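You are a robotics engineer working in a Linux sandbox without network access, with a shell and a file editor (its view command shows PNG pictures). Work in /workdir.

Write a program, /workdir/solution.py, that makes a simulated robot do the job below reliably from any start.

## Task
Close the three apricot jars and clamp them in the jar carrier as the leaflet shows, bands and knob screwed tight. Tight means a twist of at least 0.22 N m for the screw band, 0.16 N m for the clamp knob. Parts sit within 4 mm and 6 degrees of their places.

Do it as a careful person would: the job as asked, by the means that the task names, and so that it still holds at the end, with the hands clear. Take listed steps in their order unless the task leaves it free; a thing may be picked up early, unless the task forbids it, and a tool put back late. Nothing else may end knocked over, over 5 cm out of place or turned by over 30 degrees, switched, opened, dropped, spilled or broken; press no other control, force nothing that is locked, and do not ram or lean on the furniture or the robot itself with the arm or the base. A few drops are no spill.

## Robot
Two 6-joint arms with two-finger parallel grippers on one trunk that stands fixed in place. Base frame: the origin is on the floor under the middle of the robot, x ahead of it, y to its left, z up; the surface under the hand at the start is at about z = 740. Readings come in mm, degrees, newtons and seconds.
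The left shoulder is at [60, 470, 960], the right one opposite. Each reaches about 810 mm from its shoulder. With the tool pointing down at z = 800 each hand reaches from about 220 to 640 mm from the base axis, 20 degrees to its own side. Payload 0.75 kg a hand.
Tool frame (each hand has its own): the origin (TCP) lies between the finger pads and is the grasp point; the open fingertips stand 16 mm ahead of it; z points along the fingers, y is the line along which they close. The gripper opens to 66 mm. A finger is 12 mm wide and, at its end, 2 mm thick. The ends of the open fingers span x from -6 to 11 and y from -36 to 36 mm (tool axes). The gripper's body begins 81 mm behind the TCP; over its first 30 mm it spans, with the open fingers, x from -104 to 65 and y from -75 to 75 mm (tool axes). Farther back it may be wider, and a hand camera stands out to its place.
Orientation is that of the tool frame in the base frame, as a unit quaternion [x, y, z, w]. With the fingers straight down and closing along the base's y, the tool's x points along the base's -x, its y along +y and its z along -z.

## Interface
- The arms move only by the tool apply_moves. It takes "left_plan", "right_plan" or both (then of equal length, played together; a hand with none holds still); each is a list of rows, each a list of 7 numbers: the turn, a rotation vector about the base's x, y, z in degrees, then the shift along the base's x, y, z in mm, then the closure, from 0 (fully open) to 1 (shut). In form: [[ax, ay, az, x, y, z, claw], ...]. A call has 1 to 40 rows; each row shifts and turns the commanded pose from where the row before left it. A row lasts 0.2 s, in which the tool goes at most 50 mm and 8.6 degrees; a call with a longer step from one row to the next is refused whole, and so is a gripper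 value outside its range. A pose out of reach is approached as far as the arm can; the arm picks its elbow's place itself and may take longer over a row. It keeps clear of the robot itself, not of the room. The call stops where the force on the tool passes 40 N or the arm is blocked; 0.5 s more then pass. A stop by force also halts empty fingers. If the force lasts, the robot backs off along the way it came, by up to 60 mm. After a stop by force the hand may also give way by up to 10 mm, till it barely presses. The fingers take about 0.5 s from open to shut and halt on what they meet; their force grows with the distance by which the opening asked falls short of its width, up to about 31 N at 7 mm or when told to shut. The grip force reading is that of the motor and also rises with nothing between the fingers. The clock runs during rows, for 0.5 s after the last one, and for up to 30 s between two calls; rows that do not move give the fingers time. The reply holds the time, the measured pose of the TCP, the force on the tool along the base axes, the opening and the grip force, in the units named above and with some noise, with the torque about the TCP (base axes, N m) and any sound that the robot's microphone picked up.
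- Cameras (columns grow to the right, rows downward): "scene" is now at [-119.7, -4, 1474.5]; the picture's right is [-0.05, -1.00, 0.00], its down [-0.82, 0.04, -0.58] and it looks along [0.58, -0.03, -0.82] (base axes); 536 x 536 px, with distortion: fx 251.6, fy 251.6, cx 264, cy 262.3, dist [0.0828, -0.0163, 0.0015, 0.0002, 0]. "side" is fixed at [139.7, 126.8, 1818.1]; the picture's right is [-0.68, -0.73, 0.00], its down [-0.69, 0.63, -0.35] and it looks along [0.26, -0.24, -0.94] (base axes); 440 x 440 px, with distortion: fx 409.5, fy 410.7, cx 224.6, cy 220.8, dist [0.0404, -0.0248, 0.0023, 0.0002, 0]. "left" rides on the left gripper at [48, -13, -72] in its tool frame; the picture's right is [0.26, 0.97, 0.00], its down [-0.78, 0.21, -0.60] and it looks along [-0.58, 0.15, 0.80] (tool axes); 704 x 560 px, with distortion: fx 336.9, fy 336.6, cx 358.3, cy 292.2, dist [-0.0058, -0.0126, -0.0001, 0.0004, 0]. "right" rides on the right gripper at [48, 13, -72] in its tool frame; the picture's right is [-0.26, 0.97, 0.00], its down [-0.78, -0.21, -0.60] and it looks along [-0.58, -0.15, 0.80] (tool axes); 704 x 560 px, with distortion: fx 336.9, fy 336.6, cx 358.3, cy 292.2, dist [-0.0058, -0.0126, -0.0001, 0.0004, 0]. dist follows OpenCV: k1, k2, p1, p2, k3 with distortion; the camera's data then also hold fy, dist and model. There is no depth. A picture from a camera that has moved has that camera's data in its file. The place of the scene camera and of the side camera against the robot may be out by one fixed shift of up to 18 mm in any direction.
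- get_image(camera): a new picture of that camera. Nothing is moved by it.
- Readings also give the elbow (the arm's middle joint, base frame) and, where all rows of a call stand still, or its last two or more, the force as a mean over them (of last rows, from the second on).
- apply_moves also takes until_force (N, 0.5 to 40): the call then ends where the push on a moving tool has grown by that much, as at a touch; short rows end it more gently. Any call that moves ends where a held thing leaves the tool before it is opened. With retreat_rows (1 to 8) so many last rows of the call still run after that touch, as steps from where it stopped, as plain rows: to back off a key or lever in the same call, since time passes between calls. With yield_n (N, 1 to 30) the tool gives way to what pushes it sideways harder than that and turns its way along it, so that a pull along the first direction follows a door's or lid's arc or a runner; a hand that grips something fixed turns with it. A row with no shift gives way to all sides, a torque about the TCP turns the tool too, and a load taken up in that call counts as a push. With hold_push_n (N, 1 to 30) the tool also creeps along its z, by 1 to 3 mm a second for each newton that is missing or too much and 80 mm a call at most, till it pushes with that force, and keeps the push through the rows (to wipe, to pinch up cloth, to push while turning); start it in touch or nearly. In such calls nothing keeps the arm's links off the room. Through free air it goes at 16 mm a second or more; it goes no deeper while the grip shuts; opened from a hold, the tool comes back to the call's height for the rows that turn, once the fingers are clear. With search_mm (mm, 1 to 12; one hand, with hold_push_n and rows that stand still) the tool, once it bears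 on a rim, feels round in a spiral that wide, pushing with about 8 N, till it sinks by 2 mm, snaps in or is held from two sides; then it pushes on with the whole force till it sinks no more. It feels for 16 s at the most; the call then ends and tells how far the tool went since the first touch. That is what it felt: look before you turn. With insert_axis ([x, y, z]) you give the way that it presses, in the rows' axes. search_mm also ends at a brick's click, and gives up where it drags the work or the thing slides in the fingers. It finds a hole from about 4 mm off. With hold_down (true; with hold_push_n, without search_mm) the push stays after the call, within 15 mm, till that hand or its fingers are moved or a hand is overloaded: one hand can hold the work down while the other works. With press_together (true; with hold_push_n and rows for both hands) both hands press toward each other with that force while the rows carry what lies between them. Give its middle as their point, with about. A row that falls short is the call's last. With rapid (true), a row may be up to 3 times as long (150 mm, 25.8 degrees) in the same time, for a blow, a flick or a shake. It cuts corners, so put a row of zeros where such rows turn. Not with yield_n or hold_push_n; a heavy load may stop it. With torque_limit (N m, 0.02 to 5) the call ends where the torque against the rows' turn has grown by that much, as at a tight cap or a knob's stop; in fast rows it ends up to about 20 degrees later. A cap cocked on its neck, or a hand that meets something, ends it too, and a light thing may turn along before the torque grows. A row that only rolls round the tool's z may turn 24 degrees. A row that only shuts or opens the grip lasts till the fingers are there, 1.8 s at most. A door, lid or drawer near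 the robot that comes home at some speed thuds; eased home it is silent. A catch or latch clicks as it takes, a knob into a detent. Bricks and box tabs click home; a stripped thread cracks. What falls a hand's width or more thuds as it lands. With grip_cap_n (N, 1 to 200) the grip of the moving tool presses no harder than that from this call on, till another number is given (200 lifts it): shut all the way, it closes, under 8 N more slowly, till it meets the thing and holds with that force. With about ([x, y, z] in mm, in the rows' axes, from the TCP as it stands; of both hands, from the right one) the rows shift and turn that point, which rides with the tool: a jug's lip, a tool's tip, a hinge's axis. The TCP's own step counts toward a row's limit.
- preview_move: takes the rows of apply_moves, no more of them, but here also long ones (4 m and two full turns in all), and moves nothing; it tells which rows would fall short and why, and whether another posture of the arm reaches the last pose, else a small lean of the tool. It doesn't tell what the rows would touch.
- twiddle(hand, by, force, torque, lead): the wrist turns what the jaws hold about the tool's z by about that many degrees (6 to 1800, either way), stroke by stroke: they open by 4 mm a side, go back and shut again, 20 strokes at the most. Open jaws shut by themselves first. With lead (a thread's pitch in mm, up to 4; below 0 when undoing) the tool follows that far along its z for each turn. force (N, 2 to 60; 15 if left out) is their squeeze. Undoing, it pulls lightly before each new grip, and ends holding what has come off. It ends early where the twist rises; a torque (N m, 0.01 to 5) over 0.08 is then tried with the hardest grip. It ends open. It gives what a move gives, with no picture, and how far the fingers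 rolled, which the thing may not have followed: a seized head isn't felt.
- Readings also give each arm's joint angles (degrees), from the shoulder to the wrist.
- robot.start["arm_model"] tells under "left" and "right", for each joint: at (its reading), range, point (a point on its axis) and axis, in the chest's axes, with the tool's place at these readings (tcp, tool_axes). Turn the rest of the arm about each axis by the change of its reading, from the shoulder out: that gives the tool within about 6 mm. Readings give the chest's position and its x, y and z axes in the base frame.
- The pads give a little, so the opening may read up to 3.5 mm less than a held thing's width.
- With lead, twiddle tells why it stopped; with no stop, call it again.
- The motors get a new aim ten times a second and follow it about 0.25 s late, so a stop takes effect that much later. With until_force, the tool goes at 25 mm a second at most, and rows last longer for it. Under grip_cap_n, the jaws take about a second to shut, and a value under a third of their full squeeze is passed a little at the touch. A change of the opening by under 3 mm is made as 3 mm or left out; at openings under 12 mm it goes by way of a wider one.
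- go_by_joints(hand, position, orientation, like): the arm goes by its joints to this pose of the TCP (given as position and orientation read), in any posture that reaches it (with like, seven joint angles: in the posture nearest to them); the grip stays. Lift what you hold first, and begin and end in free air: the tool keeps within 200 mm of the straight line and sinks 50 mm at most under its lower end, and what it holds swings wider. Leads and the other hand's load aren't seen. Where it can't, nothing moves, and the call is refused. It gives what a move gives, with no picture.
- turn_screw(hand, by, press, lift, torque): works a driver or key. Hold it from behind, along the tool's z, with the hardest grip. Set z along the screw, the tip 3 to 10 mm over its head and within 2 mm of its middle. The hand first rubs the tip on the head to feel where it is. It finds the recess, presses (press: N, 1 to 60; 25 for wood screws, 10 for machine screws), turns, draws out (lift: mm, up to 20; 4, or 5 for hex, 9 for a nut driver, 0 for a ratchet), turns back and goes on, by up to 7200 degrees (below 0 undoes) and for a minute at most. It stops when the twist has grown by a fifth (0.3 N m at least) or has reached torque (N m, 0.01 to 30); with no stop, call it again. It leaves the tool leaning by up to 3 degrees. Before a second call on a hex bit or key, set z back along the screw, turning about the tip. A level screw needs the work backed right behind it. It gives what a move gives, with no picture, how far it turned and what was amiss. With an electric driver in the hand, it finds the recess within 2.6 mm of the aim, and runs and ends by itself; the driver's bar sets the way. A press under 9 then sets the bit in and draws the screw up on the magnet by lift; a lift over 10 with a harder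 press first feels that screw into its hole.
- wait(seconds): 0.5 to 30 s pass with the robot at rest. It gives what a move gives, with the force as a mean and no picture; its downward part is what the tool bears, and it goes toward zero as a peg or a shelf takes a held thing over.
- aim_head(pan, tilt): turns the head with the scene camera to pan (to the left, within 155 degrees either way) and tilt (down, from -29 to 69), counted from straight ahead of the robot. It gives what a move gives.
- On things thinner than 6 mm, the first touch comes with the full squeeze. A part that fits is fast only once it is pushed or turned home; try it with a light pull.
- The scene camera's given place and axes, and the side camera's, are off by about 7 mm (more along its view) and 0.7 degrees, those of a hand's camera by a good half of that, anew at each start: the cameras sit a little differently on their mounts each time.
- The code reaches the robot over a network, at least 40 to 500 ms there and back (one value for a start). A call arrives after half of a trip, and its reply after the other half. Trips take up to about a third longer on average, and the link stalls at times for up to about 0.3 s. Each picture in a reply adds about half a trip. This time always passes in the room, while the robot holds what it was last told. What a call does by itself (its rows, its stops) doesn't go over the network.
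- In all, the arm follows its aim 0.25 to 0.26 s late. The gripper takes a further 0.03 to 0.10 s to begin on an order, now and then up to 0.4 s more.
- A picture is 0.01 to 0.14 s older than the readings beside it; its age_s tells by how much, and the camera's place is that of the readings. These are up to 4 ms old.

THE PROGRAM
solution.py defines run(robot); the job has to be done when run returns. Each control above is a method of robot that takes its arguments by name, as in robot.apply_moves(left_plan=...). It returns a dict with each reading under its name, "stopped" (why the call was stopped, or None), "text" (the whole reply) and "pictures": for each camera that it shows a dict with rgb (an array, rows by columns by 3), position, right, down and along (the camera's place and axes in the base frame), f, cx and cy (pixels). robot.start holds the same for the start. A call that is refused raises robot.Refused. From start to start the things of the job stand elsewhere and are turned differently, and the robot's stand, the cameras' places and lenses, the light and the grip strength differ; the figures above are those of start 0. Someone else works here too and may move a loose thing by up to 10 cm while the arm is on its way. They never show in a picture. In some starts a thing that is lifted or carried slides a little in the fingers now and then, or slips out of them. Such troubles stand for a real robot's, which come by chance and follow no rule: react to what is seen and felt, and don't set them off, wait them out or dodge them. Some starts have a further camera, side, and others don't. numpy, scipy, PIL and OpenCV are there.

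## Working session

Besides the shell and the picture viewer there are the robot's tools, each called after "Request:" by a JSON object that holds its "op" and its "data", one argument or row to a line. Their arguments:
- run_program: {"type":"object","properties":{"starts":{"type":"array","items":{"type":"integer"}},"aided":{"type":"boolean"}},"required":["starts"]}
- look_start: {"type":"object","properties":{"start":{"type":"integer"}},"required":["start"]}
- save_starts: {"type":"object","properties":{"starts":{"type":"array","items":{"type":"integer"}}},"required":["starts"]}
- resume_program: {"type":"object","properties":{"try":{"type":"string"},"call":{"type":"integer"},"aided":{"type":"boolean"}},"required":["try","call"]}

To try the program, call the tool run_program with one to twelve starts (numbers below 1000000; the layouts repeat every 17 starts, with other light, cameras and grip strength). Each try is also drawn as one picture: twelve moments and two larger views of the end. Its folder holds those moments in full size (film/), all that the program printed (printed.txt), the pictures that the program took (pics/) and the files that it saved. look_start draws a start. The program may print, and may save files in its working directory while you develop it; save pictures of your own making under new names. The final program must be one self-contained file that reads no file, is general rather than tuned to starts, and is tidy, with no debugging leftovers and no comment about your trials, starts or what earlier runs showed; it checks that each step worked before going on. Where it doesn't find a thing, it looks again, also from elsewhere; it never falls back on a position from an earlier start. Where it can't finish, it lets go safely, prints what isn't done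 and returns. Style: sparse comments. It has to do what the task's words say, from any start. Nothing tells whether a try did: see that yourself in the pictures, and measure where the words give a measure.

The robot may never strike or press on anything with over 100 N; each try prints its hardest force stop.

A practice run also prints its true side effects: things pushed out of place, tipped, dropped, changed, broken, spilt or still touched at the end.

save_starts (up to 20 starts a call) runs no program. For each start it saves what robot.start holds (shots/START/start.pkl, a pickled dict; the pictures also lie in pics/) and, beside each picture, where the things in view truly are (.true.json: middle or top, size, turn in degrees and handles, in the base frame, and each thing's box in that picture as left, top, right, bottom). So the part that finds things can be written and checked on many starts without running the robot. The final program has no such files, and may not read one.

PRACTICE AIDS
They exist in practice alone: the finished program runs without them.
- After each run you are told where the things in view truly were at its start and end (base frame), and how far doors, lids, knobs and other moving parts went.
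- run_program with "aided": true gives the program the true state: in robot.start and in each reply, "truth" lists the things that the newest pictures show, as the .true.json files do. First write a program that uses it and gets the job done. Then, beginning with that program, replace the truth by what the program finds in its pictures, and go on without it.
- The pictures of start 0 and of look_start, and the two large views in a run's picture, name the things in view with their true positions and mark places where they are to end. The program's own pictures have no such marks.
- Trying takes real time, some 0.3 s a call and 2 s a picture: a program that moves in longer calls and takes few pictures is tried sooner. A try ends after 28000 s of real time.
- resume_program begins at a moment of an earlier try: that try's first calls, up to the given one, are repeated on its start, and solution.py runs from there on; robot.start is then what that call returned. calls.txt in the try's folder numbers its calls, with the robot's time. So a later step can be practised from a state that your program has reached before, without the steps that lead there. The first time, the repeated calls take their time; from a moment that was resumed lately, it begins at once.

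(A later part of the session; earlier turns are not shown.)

Request:
{"op": "run_program", "data": {
  "starts": [1,3,6,8,11,15],
  "aided": true
}}

```text
start 1: the program ran to its end; ended at 7466 s after 4297 calls; force stops 1, the hardest at 40 N; side effects: none; picture: runs/035_start1/film.png
truly, at the start (base frame, mm): jar carrier middle [381.0, 81.0, 806.0], turned 179.0 degrees; apricot jar middle [601.0, 226.0, 785.0], turned 12.0 degrees; sealing lid middle [315.0, -170.0, 746.0], turned -38.0 degrees; apricot jar middle [589.0, 130.0, 785.0], turned 116.0 degrees; sealing lid middle [436.0, -132.0, 746.0], turned 67.0 degrees; apricot jar middle [313.0, 347.0, 785.0], turned -158.0 degrees; sealing lid middle [455.0, -387.0, 746.0], turned -39.0 degrees; clamp star middle [546.0, 546.0, 748.0], turned -45.0 degrees; screw band middle [564.0, 42.0, 750.0], turned 89.0 degrees; screw band middle [582.0, -99.0, 750.0], turned 81.0 degrees; screw band middle [555.0, -250.0, 750.0], turned 28.0 degrees; clamp knob middle [689.0, 196.0, 754.0], turned 178.0 degrees
truly, at the end (base frame, mm): jar carrier middle [300.0, -7.0, 806.0], turned 151.0 degrees; apricot jar middle [273.0, 39.0, 793.0], turned 17.0 degrees; sealing lid middle [351.0, -7.0, 838.0], turned -88.0 degrees; apricot jar middle [274.0, -52.0, 793.0], turned 26.0 degrees; sealing lid middle [275.0, -53.0, 838.0], turned 84.0 degrees; apricot jar middle [352.0, -6.0, 793.0], turned -133.0 degrees; sealing lid middle [273.0, 40.0, 838.0], turned 110.0 degrees; clamp star middle [317.0, -7.0, 856.0], turned -95.0 degrees; screw band middle [274.0, -52.0, 838.0], turned -174.0 degrees; screw band middle [273.0, 39.0, 838.0], turned 10.0 degrees; screw band middle [352.0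, -6.0, 838.0], turned -177.0 degrees; clamp knob middle [300.0, -7.0, 879.0], turned 154.0 degrees
tightening band 2: the right hand does not get to its place
tightening band 3: the left hand does not get to its place
tightening band 3: the left hand does not get to its place
tightening band 3: the left hand does not get to its place
tightening the knob: the right hand does not get to its place
tightening the knob: the right hand does not get to its place
tightening the knob: the right hand does not get to its place
tightening the knob: the right hand does not get to its place
Not done: tightening the knob

start 3: the program ran to its end; ended at 209 s after 129 calls; force stops 5, the hardest at 40 N; side effects: jc base is still touched; picture: runs/035_start3/film.png
truly, at the start (base frame, mm): jar carrier middle [569.0, -83.0, 806.0], turned -79.0 degrees; apricot jar middle [475.0, 392.0, 785.0], turned -178.0 degrees; sealing lid middle [412.0, -369.0, 746.0], turned -148.0 degrees; apricot jar middle [459.0, 229.0, 785.0], turned -84.0 degrees; sealing lid middle [311.0, -141.0, 746.0], turned 60.0 degrees; apricot jar middle [295.0, -38.0, 785.0], turned -41.0 degrees; sealing lid middle [569.0, -285.0, 746.0], turned 6.0 degrees; clamp star middle [610.0, 176.0, 748.0], turned -86.0 degrees; screw band middle [683.0, -356.0, 750.0], turned 54.0 degrees; screw band middle [398.0, -5.0, 750.0], turned 162.0 degrees; screw band middle [595.0, -430.0, 750.0], turned -95.0 degrees; clamp knob middle [561.0, -224.0, 754.0], turned 177.0 degrees
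truly, at the end (base frame, mm): jar carrier middle [533.0, -143.0, 830.0], turned -82.0 degrees; apricot jar middle [475.0, 392.0, 785.0], turned -178.0 degrees; sealing lid middle [412.0, -369.0, 746.0], turned -148.0 degrees; apricot jar middle [459.0, 229.0, 785.0], turned -84.0 degrees; sealing lid middle [311.0, -141.0, 746.0], turned 60.0 degrees; apricot jar middle [414.0, -221.0, 785.0], turned -67.0 degrees; sealing lid middle [577.0, -305.0, 747.0], turned 22.0 degrees; clamp star middle [610.0, 176.0, 748.0], turned -86.0 degrees; screw band middle [683.0, -356.0, 750.0], turned 54.0 degrees; screw band middle [320.0, -295.0, 750.0], turned 140.0 degrees; screw band middle [595.0, -430.0, 750.0], turned -95.0 degrees; clamp knob middle [542.0, -272.0, 755.0], turned 165.0 degrees; leaflet middle [831.0, 79.0, 873.0], turned -95.0 degrees
setting up the carrier: the right arm was stopped in row 3 (right hand): the force on the tool passed its limit at 40 N (the readings are from after the stop)
setting up the carrier: the right arm was stopped in row 3 (right hand): the force on the tool passed its limit at 40 N (the readings are from after the stop)
setting up the carrier: the right arm was stopped in row 3 (right hand): the force on the tool passed its limit at 40 N (the readings are from after the stop)
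setting up the carrier: the right arm was stopped in row 3 (right hand): the force on the tool passed its limit at 40 N (the readings are from after the stop)

start 6: the program ran to its end; ended at 169 s after 123 calls; force stops 5, the hardest at 40 N; side effects: jc base is still touched; picture: runs/035_start6/film.png
truly, at the start (base frame, mm): jar carrier middle [561.0, 22.0, 806.0], turned 5.0 degrees; apricot jar middle [366.0, -20.0, 785.0], turned 44.0 degrees; sealing lid middle [458.0, -175.0, 746.0], turned -53.0 degrees; apricot jar middle [322.0, 296.0, 785.0], turned -109.0 degrees; sealing lid middle [601.0, -405.0, 746.0], turned 178.0 degrees; apricot jar middle [323.0, 117.0, 785.0], turned 144.0 degrees; sealing lid middle [500.0, -384.0, 746.0], turned -14.0 degrees; clamp star middle [563.0, 255.0, 748.0], turned 174.0 degrees; screw band middle [455.0, -299.0, 750.0], turned 158.0 degrees; screw band middle [574.0, -334.0, 750.0], turned -1.0 degrees; screw band middle [697.0, -123.0, 750.0], turned -162.0 degrees; clamp knob middle [548.0, -189.0, 754.0], turned 81.0 degrees
truly, at the end (base frame, mm): jar carrier middle [544.0, 82.0, 831.0], turned 8.0 degrees; apricot jar middle [318.0, -298.0, 785.0], turned 22.0 degrees; sealing lid middle [458.0, -175.0, 746.0], turned -53.0 degrees; apricot jar middle [322.0, 296.0, 785.0], turned -109.0 degrees; sealing lid middle [601.0, -405.0, 746.0], turned 178.0 degrees; apricot jar middle [413.0, 396.0, 785.0], turned -175.0 degrees; sealing lid middle [500.0, -384.0, 746.0], turned -14.0 degrees; clamp star middle [563.0, 255.0, 748.0], turned 174.0 degrees; screw band middle [455.0, -299.0, 750.0], turned 158.0 degrees; screw band middle [574.0, -334.0, 750.0], turned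 -1.0 degrees; screw band middle [697.0, -123.0, 750.0], turned -162.0 degrees; clamp knob middle [548.0, -189.0, 754.0], turned 81.0 degrees; leaflet middle [859.0, 94.0, 873.0], turned -90.0 degrees
setting up the carrier: the left arm was stopped in row 6 (left hand): the force on the tool passed its limit at 40 N (the readings are from after the stop)
setting up the carrier: the left arm was stopped in row 3 (left hand): the force on the tool passed its limit at 40 N (the readings are from after the stop)
setting up the carrier: the left arm was stopped in row 3 (left hand): the force on the tool passed its limit at 40 N (the readings are from after the stop)
setting up the carrier: the left arm was stopped in row 3 (left hand): the force on the tool passed its limit at 40 N (the readings are from after the stop)

start 8: the program ran to its end; ended at 144 s after 101 calls; force stops 5, the hardest at 40 N; side effects: jc base is still touched; picture: runs/035_start8/film.png
truly, at the start (base frame, mm): jar carrier middle [593.0, 33.0, 806.0], turned -142.0 degrees; apricot jar middle [314.0, 398.0, 785.0], turned -154.0 degrees; sealing lid middle [428.0, -4.0, 746.0], turned 1.0 degrees; apricot jar middle [489.0, 201.0, 785.0], turned -90.0 degrees; sealing lid middle [414.0, 86.0, 746.0], turned 103.0 degrees; apricot jar middle [422.0, 407.0, 785.0], turned 135.0 degrees; sealing lid middle [400.0, -127.0, 746.0], turned 38.0 degrees; clamp star middle [641.0, 268.0, 748.0], turned -180.0 degrees; screw band middle [611.0, -371.0, 750.0], turned 139.0 degrees; screw band middle [503.0, -281.0, 750.0], turned 162.0 degrees; screw band middle [587.0, -274.0, 750.0], turned -175.0 degrees; clamp knob middle [415.0, -269.0, 754.0], turned -139.0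 degrees
truly, at the end (base frame, mm): jar carrier middle [573.0, 89.0, 846.0], turned -136.0 degrees; apricot jar middle [314.0, 398.0, 785.0], turned -154.0 degrees; sealing lid middle [296.0, -268.0, 747.0], turned -11.0 degrees; apricot jar middle [489.0, 201.0, 785.0], turned -90.0 degrees; sealing lid middle [414.0, 86.0, 746.0], turned 103.0 degrees; apricot jar middle [422.0, 407.0, 785.0], turned 135.0 degrees; sealing lid middle [400.0, -127.0, 746.0], turned 38.0 degrees; clamp star middle [641.0, 268.0, 748.0], turned -180.0 degrees; screw band middle [611.0, -371.0, 750.0], turned 139.0 degrees; screw band middle [503.0, -281.0, 750.0], turned 162.0 degrees; screw band middle [587.0, -274.0, 750.0], turned -175.0 degrees; clamp knob middle [415.0, -269.0, 754.0], turned -139.0 degrees; leaflet middle [873.0, 192.0, 873.0], turned -80.0 degrees
setting up the carrier: the left arm was stopped in row 6 (left hand): the force on the tool passed its limit at 40 N (the readings are from after the stop)
setting up the carrier: the left arm was stopped in row 2 (left hand): the force on the tool passed its limit at 40 N (the readings are from after the stop)
setting up the carrier: the left arm was stopped in row 3 (left hand): the force on the tool passed its limit at 40 N (the readings are from after the stop)
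setting up the carrier: the left arm was stopped in row 3 (left hand): the force on the tool passed its limit at 40 N (the readings are from after the stop)

start 11: the program ran to its end; ended at 1638 s after 1025 calls; force stops 0; side effects: none; picture: runs/035_start11/film.png
truly, at the start (base frame, mm): jar carrier middle [370.0, -37.0, 806.0], turned -1.0 degrees; apricot jar middle [310.0, 117.0, 785.0], turned -105.0 degrees; sealing lid middle [572.0, -172.0, 746.0], turned 144.0 degrees; apricot jar middle [451.0, 306.0, 785.0], turned 177.0 degrees; sealing lid middle [454.0, -594.0, 746.0], turned -112.0 degrees; apricot jar middle [656.0, -72.0, 785.0], turned 136.0 degrees; sealing lid middle [651.0, -184.0, 746.0], turned 66.0 degrees; clamp star middle [579.0, 113.0, 748.0], turned -152.0 degrees; screw band middle [497.0, -261.0, 750.0], turned 29.0 degrees; screw band middle [599.0, -347.0, 750.0], turned -89.0 degrees; screw band middle [670.0, -268.0, 750.0], turned -15.0 degrees; clamp knob middle [486.0, -493.0, 754.0], turned -31.0 degrees
truly, at the end (base frame, mm): jar carrier middle [300.0, -2.0, 806.0], turned 29.0 degrees; apricot jar middle [352.0, -4.0, 793.0], turned -54.0 degrees; sealing lid middle [276.0, 44.0, 838.0], turned -126.0 degrees; apricot jar middle [276.0, 45.0, 793.0], turned 139.0 degrees; sealing lid middle [352.0, -4.0, 838.0], turned -96.0 degrees; apricot jar middle [273.0, -46.0, 793.0], turned 160.0 degrees; sealing lid middle [272.0, -46.0, 838.0], turned 99.0 degrees; clamp star middle [294.0, -17.0, 856.0], turned 156.0 degrees; screw band middle [352.0, -4.0, 838.0], turned 179.0 degrees; screw band middle [276.0, 45.0, 838.0], turned -163.0 degrees; screw band middle [273.0, -46.0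, 838.0], turned -161.0 degrees; clamp knob middle [486.0, -493.0, 754.0], turned -31.0 degrees
setting on the star: the star does not sit in its place
setting on the star: no star was found
setting on the star: no star was found
setting on the star: no star was found
Not done: setting on the star, setting on the knob, tightening the knob

start 15: the program ran to its end; ended at 146 s after 102 calls; force stops 1, the hardest at 40 N; side effects: jc base is still touched; picture: runs/035_start15/film.png
truly, at the start (base frame, mm): jar carrier middle [523.0, 38.0, 806.0], turned -96.0 degrees; apricot jar middle [356.0, 238.0, 785.0], turned -41.0 degrees; sealing lid middle [585.0, -249.0, 746.0], turned 97.0 degrees; apricot jar middle [403.0, 387.0, 785.0], turned -146.0 degrees; sealing lid middle [345.0, 34.0, 746.0], turned 98.0 degrees; apricot jar middle [392.0, 502.0, 785.0], turned 45.0 degrees; sealing lid middle [584.0, -349.0, 746.0], turned -75.0 degrees; clamp star middle [560.0, 291.0, 748.0], turned -88.0 degrees; screw band middle [598.0, -149.0, 750.0], turned 10.0 degrees; screw band middle [425.0, -180.0, 750.0], turned 156.0 degrees; screw band middle [368.0, -346.0, 750.0], turned -63.0 degrees; clamp knob middle [675.0, -104.0, 754.0], turned 118.0 degrees
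truly, at the end (base frame, mm): jar carrier middle [503.0, 48.0, 882.0], turned -97.0 degrees; apricot jar middle [356.0, 238.0, 785.0], turned -41.0 degrees; sealing lid middle [585.0, -249.0, 746.0], turned 97.0 degrees; apricot jar middle [403.0, 387.0, 785.0], turned -146.0 degrees; apricot jar middle [392.0, 502.0, 785.0], turned 45.0 degrees; sealing lid middle [584.0, -349.0, 746.0], turned -75.0 degrees; clamp star middle [560.0, 291.0, 748.0], turned -88.0 degrees; screw band middle [598.0, -149.0, 750.0], turned 10.0 degrees; screw band middle [425.0, -180.0, 750.0], turned 156.0 degrees; screw band middle [368.0, -346.0, 750.0], turned -63.0 degrees; clamp knob middle [675.0, -104.0, 754.0], turned 118.0 degrees; leaflet middle [862.0, 200.0, 873.0], turned -100.0 degrees
setting up the carrier: the left arm was stopped in row 3 (left hand): the force on the tool passed its limit at 40 N (the readings are from after the stop)
setting up the carrier: there is no room to set the carrier down
setting up the carrier: there is no room to set the carrier down
setting up the carrier: there is no room to set the carrier down
```

```bash
cd /workdir; ls -d runs/035*
```

```text
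runs/035_start1
runs/035_start11
runs/035_start15
runs/035_start3
runs/035_start6
runs/035_start8
```

```bash
cd /workdir; ls; wc -l src/* dev/*; cat dev/mk.sh; ls runs | tail -30
```

```text
dev
old
pics
runs
shots
solution.py
src
start0
tmp
   185 src/a_geom.py
   238 src/b_rig.py
    73 src/c_dots.py
    24 src/d_sight.py
   104 src/e_plan.py
   435 src/f_job.py
    40 dev/b2.py
    43 dev/base.py
    36 dev/coll.py
    42 dev/d.py
    19 dev/kin.py
    13 dev/lay.py
    64 dev/log.py
     2 dev/mk.sh
    15 dev/mont.py
    15 dev/stub.py
    15 dev/t1.py
    23 dev/t2.py
    45 dev/t3.py
    47 dev/t4.py
    15 dev/t5.py
    12 dev/t6.py
    22 dev/t7.py
     8 dev/t8.py
    13 dev/t9.py
    25 dev/vis.py
    56 dev/x1.py
    27 dev/x10.py
     8 dev/x11.py
    36 dev/x12.py
    16 dev/x13.py
    14 dev/x2.py
    16 dev/x3.py
    13 dev/x4.py
    26 dev/x5.py
    20 dev/x6.py
    23 dev/x7.py
    10 dev/x8.py
    11 dev/x9.py
   103 dev/x_common.py
  1952 total
mk() { cat src/[a-f]_*.py "$@" > solution.py; }
res() { r=$(ls -d runs/$(printf %03d $1)_*); printf "\nRESUME = pickle.load(open('/workdir/$r/state_$2.pkl', 'rb')); RESUME['call'] = $2; RESUME['count'] = ${3:-99}\n" >> solution.py; }
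012_start2
012_start5
013_start2
014_start2
015_start2
016_start2
017_start2
018_start2
019_start2
020_start2
021_start2
022_start2
023_start2
024_start2
025_start2
026_start2
027_start2
028_start2
029_start2
030_start2
031_start2
032_start2
033_start2
034_start2
035_start1
035_start11
035_start15
035_start3
035_start6
035_start8
```

```bash
cd /workdir; cat src/a_geom.py src/b_rig.py
```

```text
from collections import namedtuple

import cv2
import numpy as np
from scipy import ndimage
from scipy.optimize import least_squares
from scipy.spatial import cKDTree
from scipy.spatial.transform import Rotation

HANDS = ('left', 'right')
UP = np.array([0., 0., 1.])
TABLE = 740.

# In mm. grip is the TCP's height over the foot; bodies are upright cylinders (radius, height).
Shape = namedtuple('Shape', 'count radius height grip width opening bodies')
SHAPES = {
    'carrier': Shape(1, 88, 132, 120, 7.5, 28, [(88, 24), (5, 132)]),
    'jar': Shape(3, 28, 90, 66, 54.7, 66, [(28, 90)]),
    'lid': Shape(3, 22.5, 13, 20, 43.9, 62, [(23, 13)]),
    'band': Shape(3, 27, 20, 20, 52.4, 66, [(27, 20)]),
    'star': Shape(1, 80, 16, 21, 22.3, 42, [(80, 3), (12, 16)]),
    'knob': Shape(1, 18, 28, 26, 34.3, 54, [(18, 28)]),
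}
SEAT = {'jar': 8, 'lid': 92, 'band': 88, 'star': 108, 'knob': 124.5}    # the foot's height in the full carrier
WELL_OFFSET = 52.
Thing = namedtuple('Thing', 'kind frame')


def turn(vector):
    return Rotation.from_rotvec(vector, degrees=True).as_matrix()


def turn_of(matrix):
    return Rotation.from_matrix(matrix).as_rotvec(degrees=True)


def pose(rotation=np.eye(3), place=(0, 0, 0)):
    result = np.eye(4)
    result[:3, :3], result[:3, 3] = rotation, place
    return result


def shifted(frame, by):
    return pose(frame[:3, :3], frame[:3, 3] + by)


def raised(frame, height):
    return shifted(frame, UP * max(height - frame[2, 3], 0))


def difference(frame, other):
    return np.r_[(frame - other)[:3, 3], turn_of(frame[:3, :3] @ other[:3, :3].T)]


def apply(frame, points):
    return np.asarray(points, float) @ frame[:3, :3].T + frame[:3, 3]


def heading(angle):
    angle = np.radians(angle)
    return np.stack([np.cos(angle), np.sin(angle), 0 * angle], -1)


def bearing(vector):
    return np.degrees(np.arctan2(vector[1], vector[0]))


def wrap(angle, period=360.):
    return (angle + period / 2) % period - period / 2


def flat(vector):
    return np.linalg.norm(np.asarray(vector)[..., :2], axis=-1)


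def upright(place, yaw=0.):
    return pose(turn(UP * yaw), place)


def yaw_of(frame):
    return bearing(frame[:3, 0])


def tilt_of(frame):
    return np.degrees(np.arccos(min(frame[2, 2], 1)))


def gap(frame, other):
    return flat((frame - other)[:3, 3])


def downward(yaw, lean=0.):
    """Tool axes with the camera looking toward yaw and the fingers leaning that way."""
    return turn(UP * yaw) @ turn([0, 180 - lean, 0])


def carry_height(kind=None):
    return TABLE + {'carrier': 235, 'jar': 218}.get(kind, 190)


class Arm:
    """An arm's kinematics, with joint angles counted about +z and +y, and its calibrated errors."""

    def __init__(self, start, side):
        model = start['arm_model'][side]
        self.joints = [j for j, axis in enumerate(model['axis']) if any(axis)]
        at, limits, points, axes = (np.array(model[key], float)[self.joints] for key in ('at', 'range', 'point', 'axis'))
        self.signs = np.where([1, 0, 0, 1, 0, 1], np.sign(axes[0, 2]), 1)
        self.low, self.high = limits.T + np.outer([1, -1], [7, 1, 5, 7, 3, 7])
        self.shoulder = points[1] + start['chest position']
        upper = points[2] - points[1]
        self.kink = bearing([upper[2], upper @ heading(at[0] * self.signs[0])]) - at[1]
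        self.upper, self.fore, self.hand = np.linalg.norm([upper, points[4] - points[2], model['tcp'] - points[4]], axis=1)
        read = pose(Rotation.from_quat(start[side + '_orientation']).as_matrix(), start[side + '_position'])
        self.mount = np.linalg.inv(read) @ camera_pose(start['pictures'][side])
        self.error = np.zeros(12)

    def tool(self, angles):
        swing, lift, bend = angles[:3]
        forearm = Rotation.from_euler('ZY', [swing, lift + bend], degrees=True)
        axes = (forearm * Rotation.from_euler('ZYZ', angles[3:], degrees=True)).as_matrix()
        slope = np.radians(lift + self.kink)
        elbow = self.shoulder + self.upper * (np.sin(slope) * heading(swing) + np.cos(slope) * UP)
        return pose(axes, elbow + self.fore * forearm.apply(UP) + self.hand * axes[:, 2])

    def jacobian(self, angles):
        """The tool's shift and turn for a degree of each joint."""
        tool = self.tool(angles)
        return np.array([difference(self.tool(angles + nudge), tool) for nudge in .01 * np.eye(6)]).T / .01

    def stretch(self, goal):
        return np.linalg.norm(goal[:3, 3] - self.hand * goal[:3, 2] - self.shoulder)

    def solve(self, goal, like=np.zeros(6)):
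        wrist, span = goal[:3, 3] - self.hand * goal[:3, 2] - self.shoulder, self.stretch(goal)
        swing, slope = bearing(wrist), bearing([wrist[2], flat(wrist)])
        above, below = (np.degrees(np.arccos(np.clip((near ** 2 + span ** 2 - far ** 2) / (2 * near * span), -1, 1)))
                        for near, far in ((self.upper, self.fore), (self.fore, self.upper)))
        local = Rotation.from_euler('ZY', [swing, slope + below], degrees=True).as_matrix().T @ goal[:3, :3]
        twist = like[3] + wrap(bearing(local[:, 2]) - like[3], 180)
        local = turn(-UP * twist) @ local
        return np.array([swing, slope - above - self.kink, above + below + self.kink, twist,
                         bearing([local[2, 2], local[0, 2]]), bearing([local[1, 1], local[1, 0]])])

    def reaches(self, goal, like=np.zeros(6), limit=590):
        angles = self.solve(goal, like)
        return self.stretch(goal) < limit and np.all((self.low < angles) & (angles < self.high))

    def camera(self, angles, read, error=None):
        """The true pose of the hand's camera, from the pose that is read."""
        error = self.error if error is None else error
        bend = self.tool(angles + error[:6]) @ np.linalg.inv(self.tool(angles))
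        return bend @ read @ pose(turn(error[6:9]), error[9:])


def camera_pose(picture):
    axes = np.array([picture['right'], picture['down'], picture['along']], float).T
    return pose(Rotation.from_matrix(axes).as_matrix(), picture['position'])


class View:
    """A picture with its lens and the pose of its camera."""

    def __init__(self, picture):
        self.rgb = np.asarray(picture['rgb'])
        self.read = self.pose = camera_pose(picture)
        self.lens = np.array([[picture['f'], 0, picture['cx']],
                              [0, picture.get('fy', picture['f']), picture['cy']], [0, 0, 1.]])
        self.dist = np.array(picture.get('dist', np.zeros(5)), float)

    def project(self, points, frame=None):
        frame = self.pose if frame is None else frame
        local = (np.asarray(points, float) - frame[:3, 3]) @ frame[:3, :3]
        x, y = np.moveaxis(np.clip(local[..., :2] / np.maximum(local[..., 2:], 1), -1.6, 1.6), -1, 0)
        k1, k2, p1, p2, k3 = self.dist
        r = x * x + y * y
        gain = 1 + r * (k1 + r * (k2 + r * k3))
        bent = np.stack([x * gain + 2 * p1 * x * y + p2 * (r + 2 * x * x),
                         y * gain + 2 * p2 * x * y + p1 * (r + 2 * y * y)], -1)
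        return bent * np.diag(self.lens)[:2] + self.lens[:2, 2]

    def on_plane(self, pixels, z):
        rays = cv2.undistortPoints(np.asarray(pixels, float).reshape(-1, 1, 2), self.lens, self.dist)[:, 0]
        rays = np.c_[rays, np.ones(len(rays))] @ self.pose[:3, :3].T
        return self.pose[:3, 3] + rays * ((z - self.pose[2, 3]) / np.minimum(rays[:, 2:], -1e-3))


STIFFNESS = np.array([.75, 4.6, 4., 1.36, .65, .18])    # N m a degree
ROLL = np.eye(6)[5]


class Trouble(Exception):
    """A step did not work."""


class Stopped(Trouble):
    """A move ended early."""


class Link:
    """The robot and its newest readings."""

    def __init__(self, robot):
        self.robot, self.state = robot, robot.start

    def call(self, name, **arguments):
        try:
            self.state = getattr(self.robot, name)(**arguments)
        except self.robot.Refused as refusal:
            raise Trouble(f'{name} was refused: {refusal}') from None
        return self.state

    def look(self, camera):
        return View(self.robot.get_image(camera=camera)['pictures'][camera])


class Hand:
    """An arm that is moved and read in true coordinates.

    Its soft joints come to rest short of their command, by an amount that depends on the way
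    they last turned. The command is tracked here and leads each joint by that amount.
    """

    def __init__(self, link, side):
        self.link, self.side = link, side
        self.arm = Arm(link.state, side)
        self.claw = 0.
        self.command = self.angles
        self.sag = np.zeros(6)
        self.load = None    # the thing held, with its frame in the tool's
        self.parked = False

    def reading(self, name):
        return np.array(self.link.state[f'{self.side}_{name}'])

    @property
    def angles(self):
        read = pose(Rotation.from_quat(self.reading('orientation')).as_matrix(), self.reading('position'))
        angles = self.reading('joint angles')[self.arm.joints] * self.arm.signs
        weighted = np.r_[self.arm.jacobian(angles), np.eye(6)]
        return angles + np.linalg.lstsq(weighted, np.r_[difference(read, self.arm.tool(angles)), np.zeros(6)], rcond=None)[0]

    @property
    def tool(self):
        return self.arm.tool(self.angles + self.arm.error[:6])

    @property
    def width(self):
        return float(self.reading('gripper_width'))

    @property
    def twist(self):
        return -float(self.reading('moment') @ self.tool[:3, 2])

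    def look(self):
        view, arm = self.link.look(self.side), self.arm
        view.side, view.width = self.side, self.width
        view.angles = self.reading('joint angles')[arm.joints] * arm.signs
        return self.placed(view)

    def placed(self, view):
        """The view with the true poses of its camera and the tool."""
        arm = self.arm
        view.pose = arm.camera(view.angles, view.read)
        view.tool = view.pose @ np.linalg.inv(arm.mount @ pose(turn(arm.error[6:9]), arm.error[9:]))
        return view

    def lag(self, angles, way):
        """How far the command leads joints that turn down (-1), stand (0) or turn up (1)."""
        lever = np.sin(np.radians([angles[1] + self.arm.kink, angles[1] + angles[2]])) @ [.76, .52]
        middle = np.array([0, -.1 - 1.08 * lever, -.47, 0, 0, 0]) + self.sag
        return middle + way * np.array([.12, .1 + .78 * lever, .39, .18, .17, .19])

    def learn(self, rates, wanted):
        self.sag = np.clip(self.sag + rates * np.clip(wanted - self.angles, -.8, .8), -1.2, 1.2)

    def send(self, commands, rest=1, **options):
        rows, last = [], self.arm.tool(self.command)
        for command in commands:
            aim = self.arm.tool(command)
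            step = np.r_[turn_of(aim[:3, :3] @ last[:3, :3].T), (aim - last)[:3, 3]]
            count = int(max(np.linalg.norm(step[:3]) / 8.4, np.linalg.norm(step[3:]) / 48)) + 1
            rows += [[*map(float, step / count), self.claw]] * count
            last, self.command = aim, command
        rows += [[0.] * 6 + [self.claw]] * rest
        self.parked = False
        for first in range(0, len(rows), 40):
            reply = self.link.call('apply_moves', **{self.side + '_plan': rows[first:first + 40]}, **options)
            if reply['stopped'] or 'out of reach' in reply['text']:
                self.command = self.angles + self.lag(self.angles, 0)
                if not reply['stopped']:
                    log('short', reply['text'].split('out of reach')[1][:150].split('\n')[0])
                    return
                raise Stopped(f'the {self.side} arm was {reply["stopped"].split(";")[0]}')

    def path(self, start, goal, speed):
        """True joint angles along an arc about the shoulder, with a gentle start and end."""
        arm = self.arm
        end = arm.solve(goal, start)
        ends = np.array([arm.tool(start)[:3, 3], goal[:3, 3]]) - arm.shoulder
        polar = np.c_[bearing(ends.T), flat(ends), ends[:, 2]]
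        count = int(max(np.linalg.norm(ends[1] - ends[0]) / speed, np.abs(end - start).max() / 6)) + 1
        for part in np.arange(1, count + 1) / count:
            part = (part + part * part * (3 - 2 * part)) / 2
            like, (azimuth, radius, height) = start + part * (end - start), polar[0] + part * (polar[1] - polar[0])
            between = pose(arm.tool(like)[:3, :3], arm.shoulder + radius * heading(azimuth) + height * UP)
            yield arm.solve(between, like) if arm.stretch(between) < 597 else like

    def move(self, *goals, speed=35., free=True):
        offsets, commands, way = self.arm.error[:6], [], np.zeros(6)
        last = self.angles + offsets
        for goal in goals:
            if not self.arm.reaches(goal, last, 599):
                raise Trouble(f'the {self.side} arm does not reach {goal[:3, 3].round()}')
            for angles in self.path(last, goal, speed):
                way = np.where(np.abs(angles - last) > .03, np.sign(angles - last), way)
                commands.append(angles - offsets + self.lag(angles, way))
                last = angles
        self.send(commands)
        if free:
            self.learn(.5 * np.abs(way), last - offsets)

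    def nudge(self, goal, free=True):
        """A small step; shoulder and elbow, which stick, are left standing where the other joints will do."""
        start = self.angles
        angles = start + self.arm.error[:6]
        weights = np.array([1, 1, .5, 1.2, 1.2, .5])
        jacobian = weights[:, None] * self.arm.jacobian(angles)
        miss, options = weights * difference(goal, self.arm.tool(angles)), []
        for shoulder, elbow in ((0, 0), (1, 0), (1, 1)):
            step = np.linalg.lstsq(jacobian * [1, shoulder, elbow, 1, 1, 1], miss, rcond=None)[0]
            options.append((np.sum((jacobian @ step - miss) ** 2) + .3 * shoulder + .5 * elbow, list(step)))
        step = np.array(min(options)[1])
        way = np.sign(step) * (np.abs(step) > .03)
        self.send([start + part * step + self.lag(angles, way) for part in (.1, .4, .7, 1)])
        if free:
            self.learn(.25 * np.abs(way), start + step)

    def miss(self, goal):
        return difference(goal, self.tool)

    def settle(self, goal, side=.5, height=1.5, angle=.7):
        for _ in range(12):
            miss = self.miss(goal)
            if flat(miss) < side and abs(miss[2]) < height and np.linalg.norm(miss[3:]) < angle:
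                return
            if np.abs(miss).max() > 6:
                self.move(goal, speed=12.)
            else:
                self.nudge(goal)
        if np.abs(self.miss(goal)).max() > 4:
            raise Trouble(f'the {self.side} hand does not get to its place')

    def lower(self, goal):
        """Small steps down until the goal or a touch; tells how high above the goal it ended."""
        stalls = 0
        while stalls < 2 and (height := -self.miss(goal)[2]) > .7:
            try:
                self.nudge(shifted(goal, UP * (max(height - 3.5, -1) - 2.5 * stalls)), free=False)
            except Stopped:
                if self.width < SHAPES[self.load.kind].width - 4:
                    raise
            stalls = stalls + 1 if height + self.miss(goal)[2] < .7 else 0
        return -self.miss(goal)[2]

    def wiggle(self):
        start = self.bearing_down(4)
        self.send([start + ROLL * angle for angle in (0, 6, 0, -6, 0)])

    def highest(self, goal, height):
        """The goal raised to the height, or as near to it as the arm reaches."""
        while height > goal[2, 3] and not self.arm.reaches(raised(goal, height), self.angles, 596):
            height -= 3
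        return raised(goal, height)

    def rise(self):
        height = carry_height(self.load and self.load.kind)
        if self.tool[2, 3] < height - 8:
            top = self.highest(self.tool, height)
            self.move(self.highest(self.tool, min(self.tool[2, 3] + 25, height)), top, speed=20.)

    def travel(self, goal):
        """Up, across and down to the goal."""
        self.rise()
        self.move(self.highest(goal, carry_height(self.load and self.load.kind)), goal, speed=25. if self.load else 35.)

    def park(self):
        if not self.parked:
            self.rise()
            self.jump(pose(downward(0), [290, .92 * self.arm.shoulder[1], TABLE + 270]))
            self.parked = True

    def jump(self, goal, like=np.zeros(6)):
        """Goes by the joints, which also tells what the command is."""
        angles = self.arm.solve(goal, like) - self.arm.error[:6]
        self.sag[:] = 0
        command = angles + self.lag(angles, np.sign(angles - self.angles))
        aim = self.arm.tool(command)
        self.link.call('go_by_joints', hand=self.side, position=aim[:3, 3].tolist(),
                       orientation=Rotation.from_matrix(aim[:3, :3]).as_quat().tolist(),
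                       like=np.insert(command * self.arm.signs, 2, 0).tolist())
        self.command, self.parked = command, False

    def bearing_down(self, force):
        """The command that holds the arm where it is and pushes straight down."""
        angles = self.angles
        torques = -force * np.degrees(self.arm.jacobian(angles)[2]) / 1000
        return angles + torques / STIFFNESS + self.lag(angles, np.sign(torques) * (np.abs(torques) > .1))

    def roll(self, angle, start, step=8., **options):
        count = int(abs(angle) / step) + 1
        self.send([start + ROLL * angle * (k + 1) / count for k in range(count)], **options)

    def grip(self, opening=0.):
        self.claw = float(np.clip(1 - opening / 66, 0, 1))
        self.send([], rest=4)
        return self.width

    def release(self, opening):
        """Takes the strain off the arm, so that it does not spring away, and opens."""
        self.send([self.bearing_down(0)])
        self.load = None
        self.grip(opening)
```

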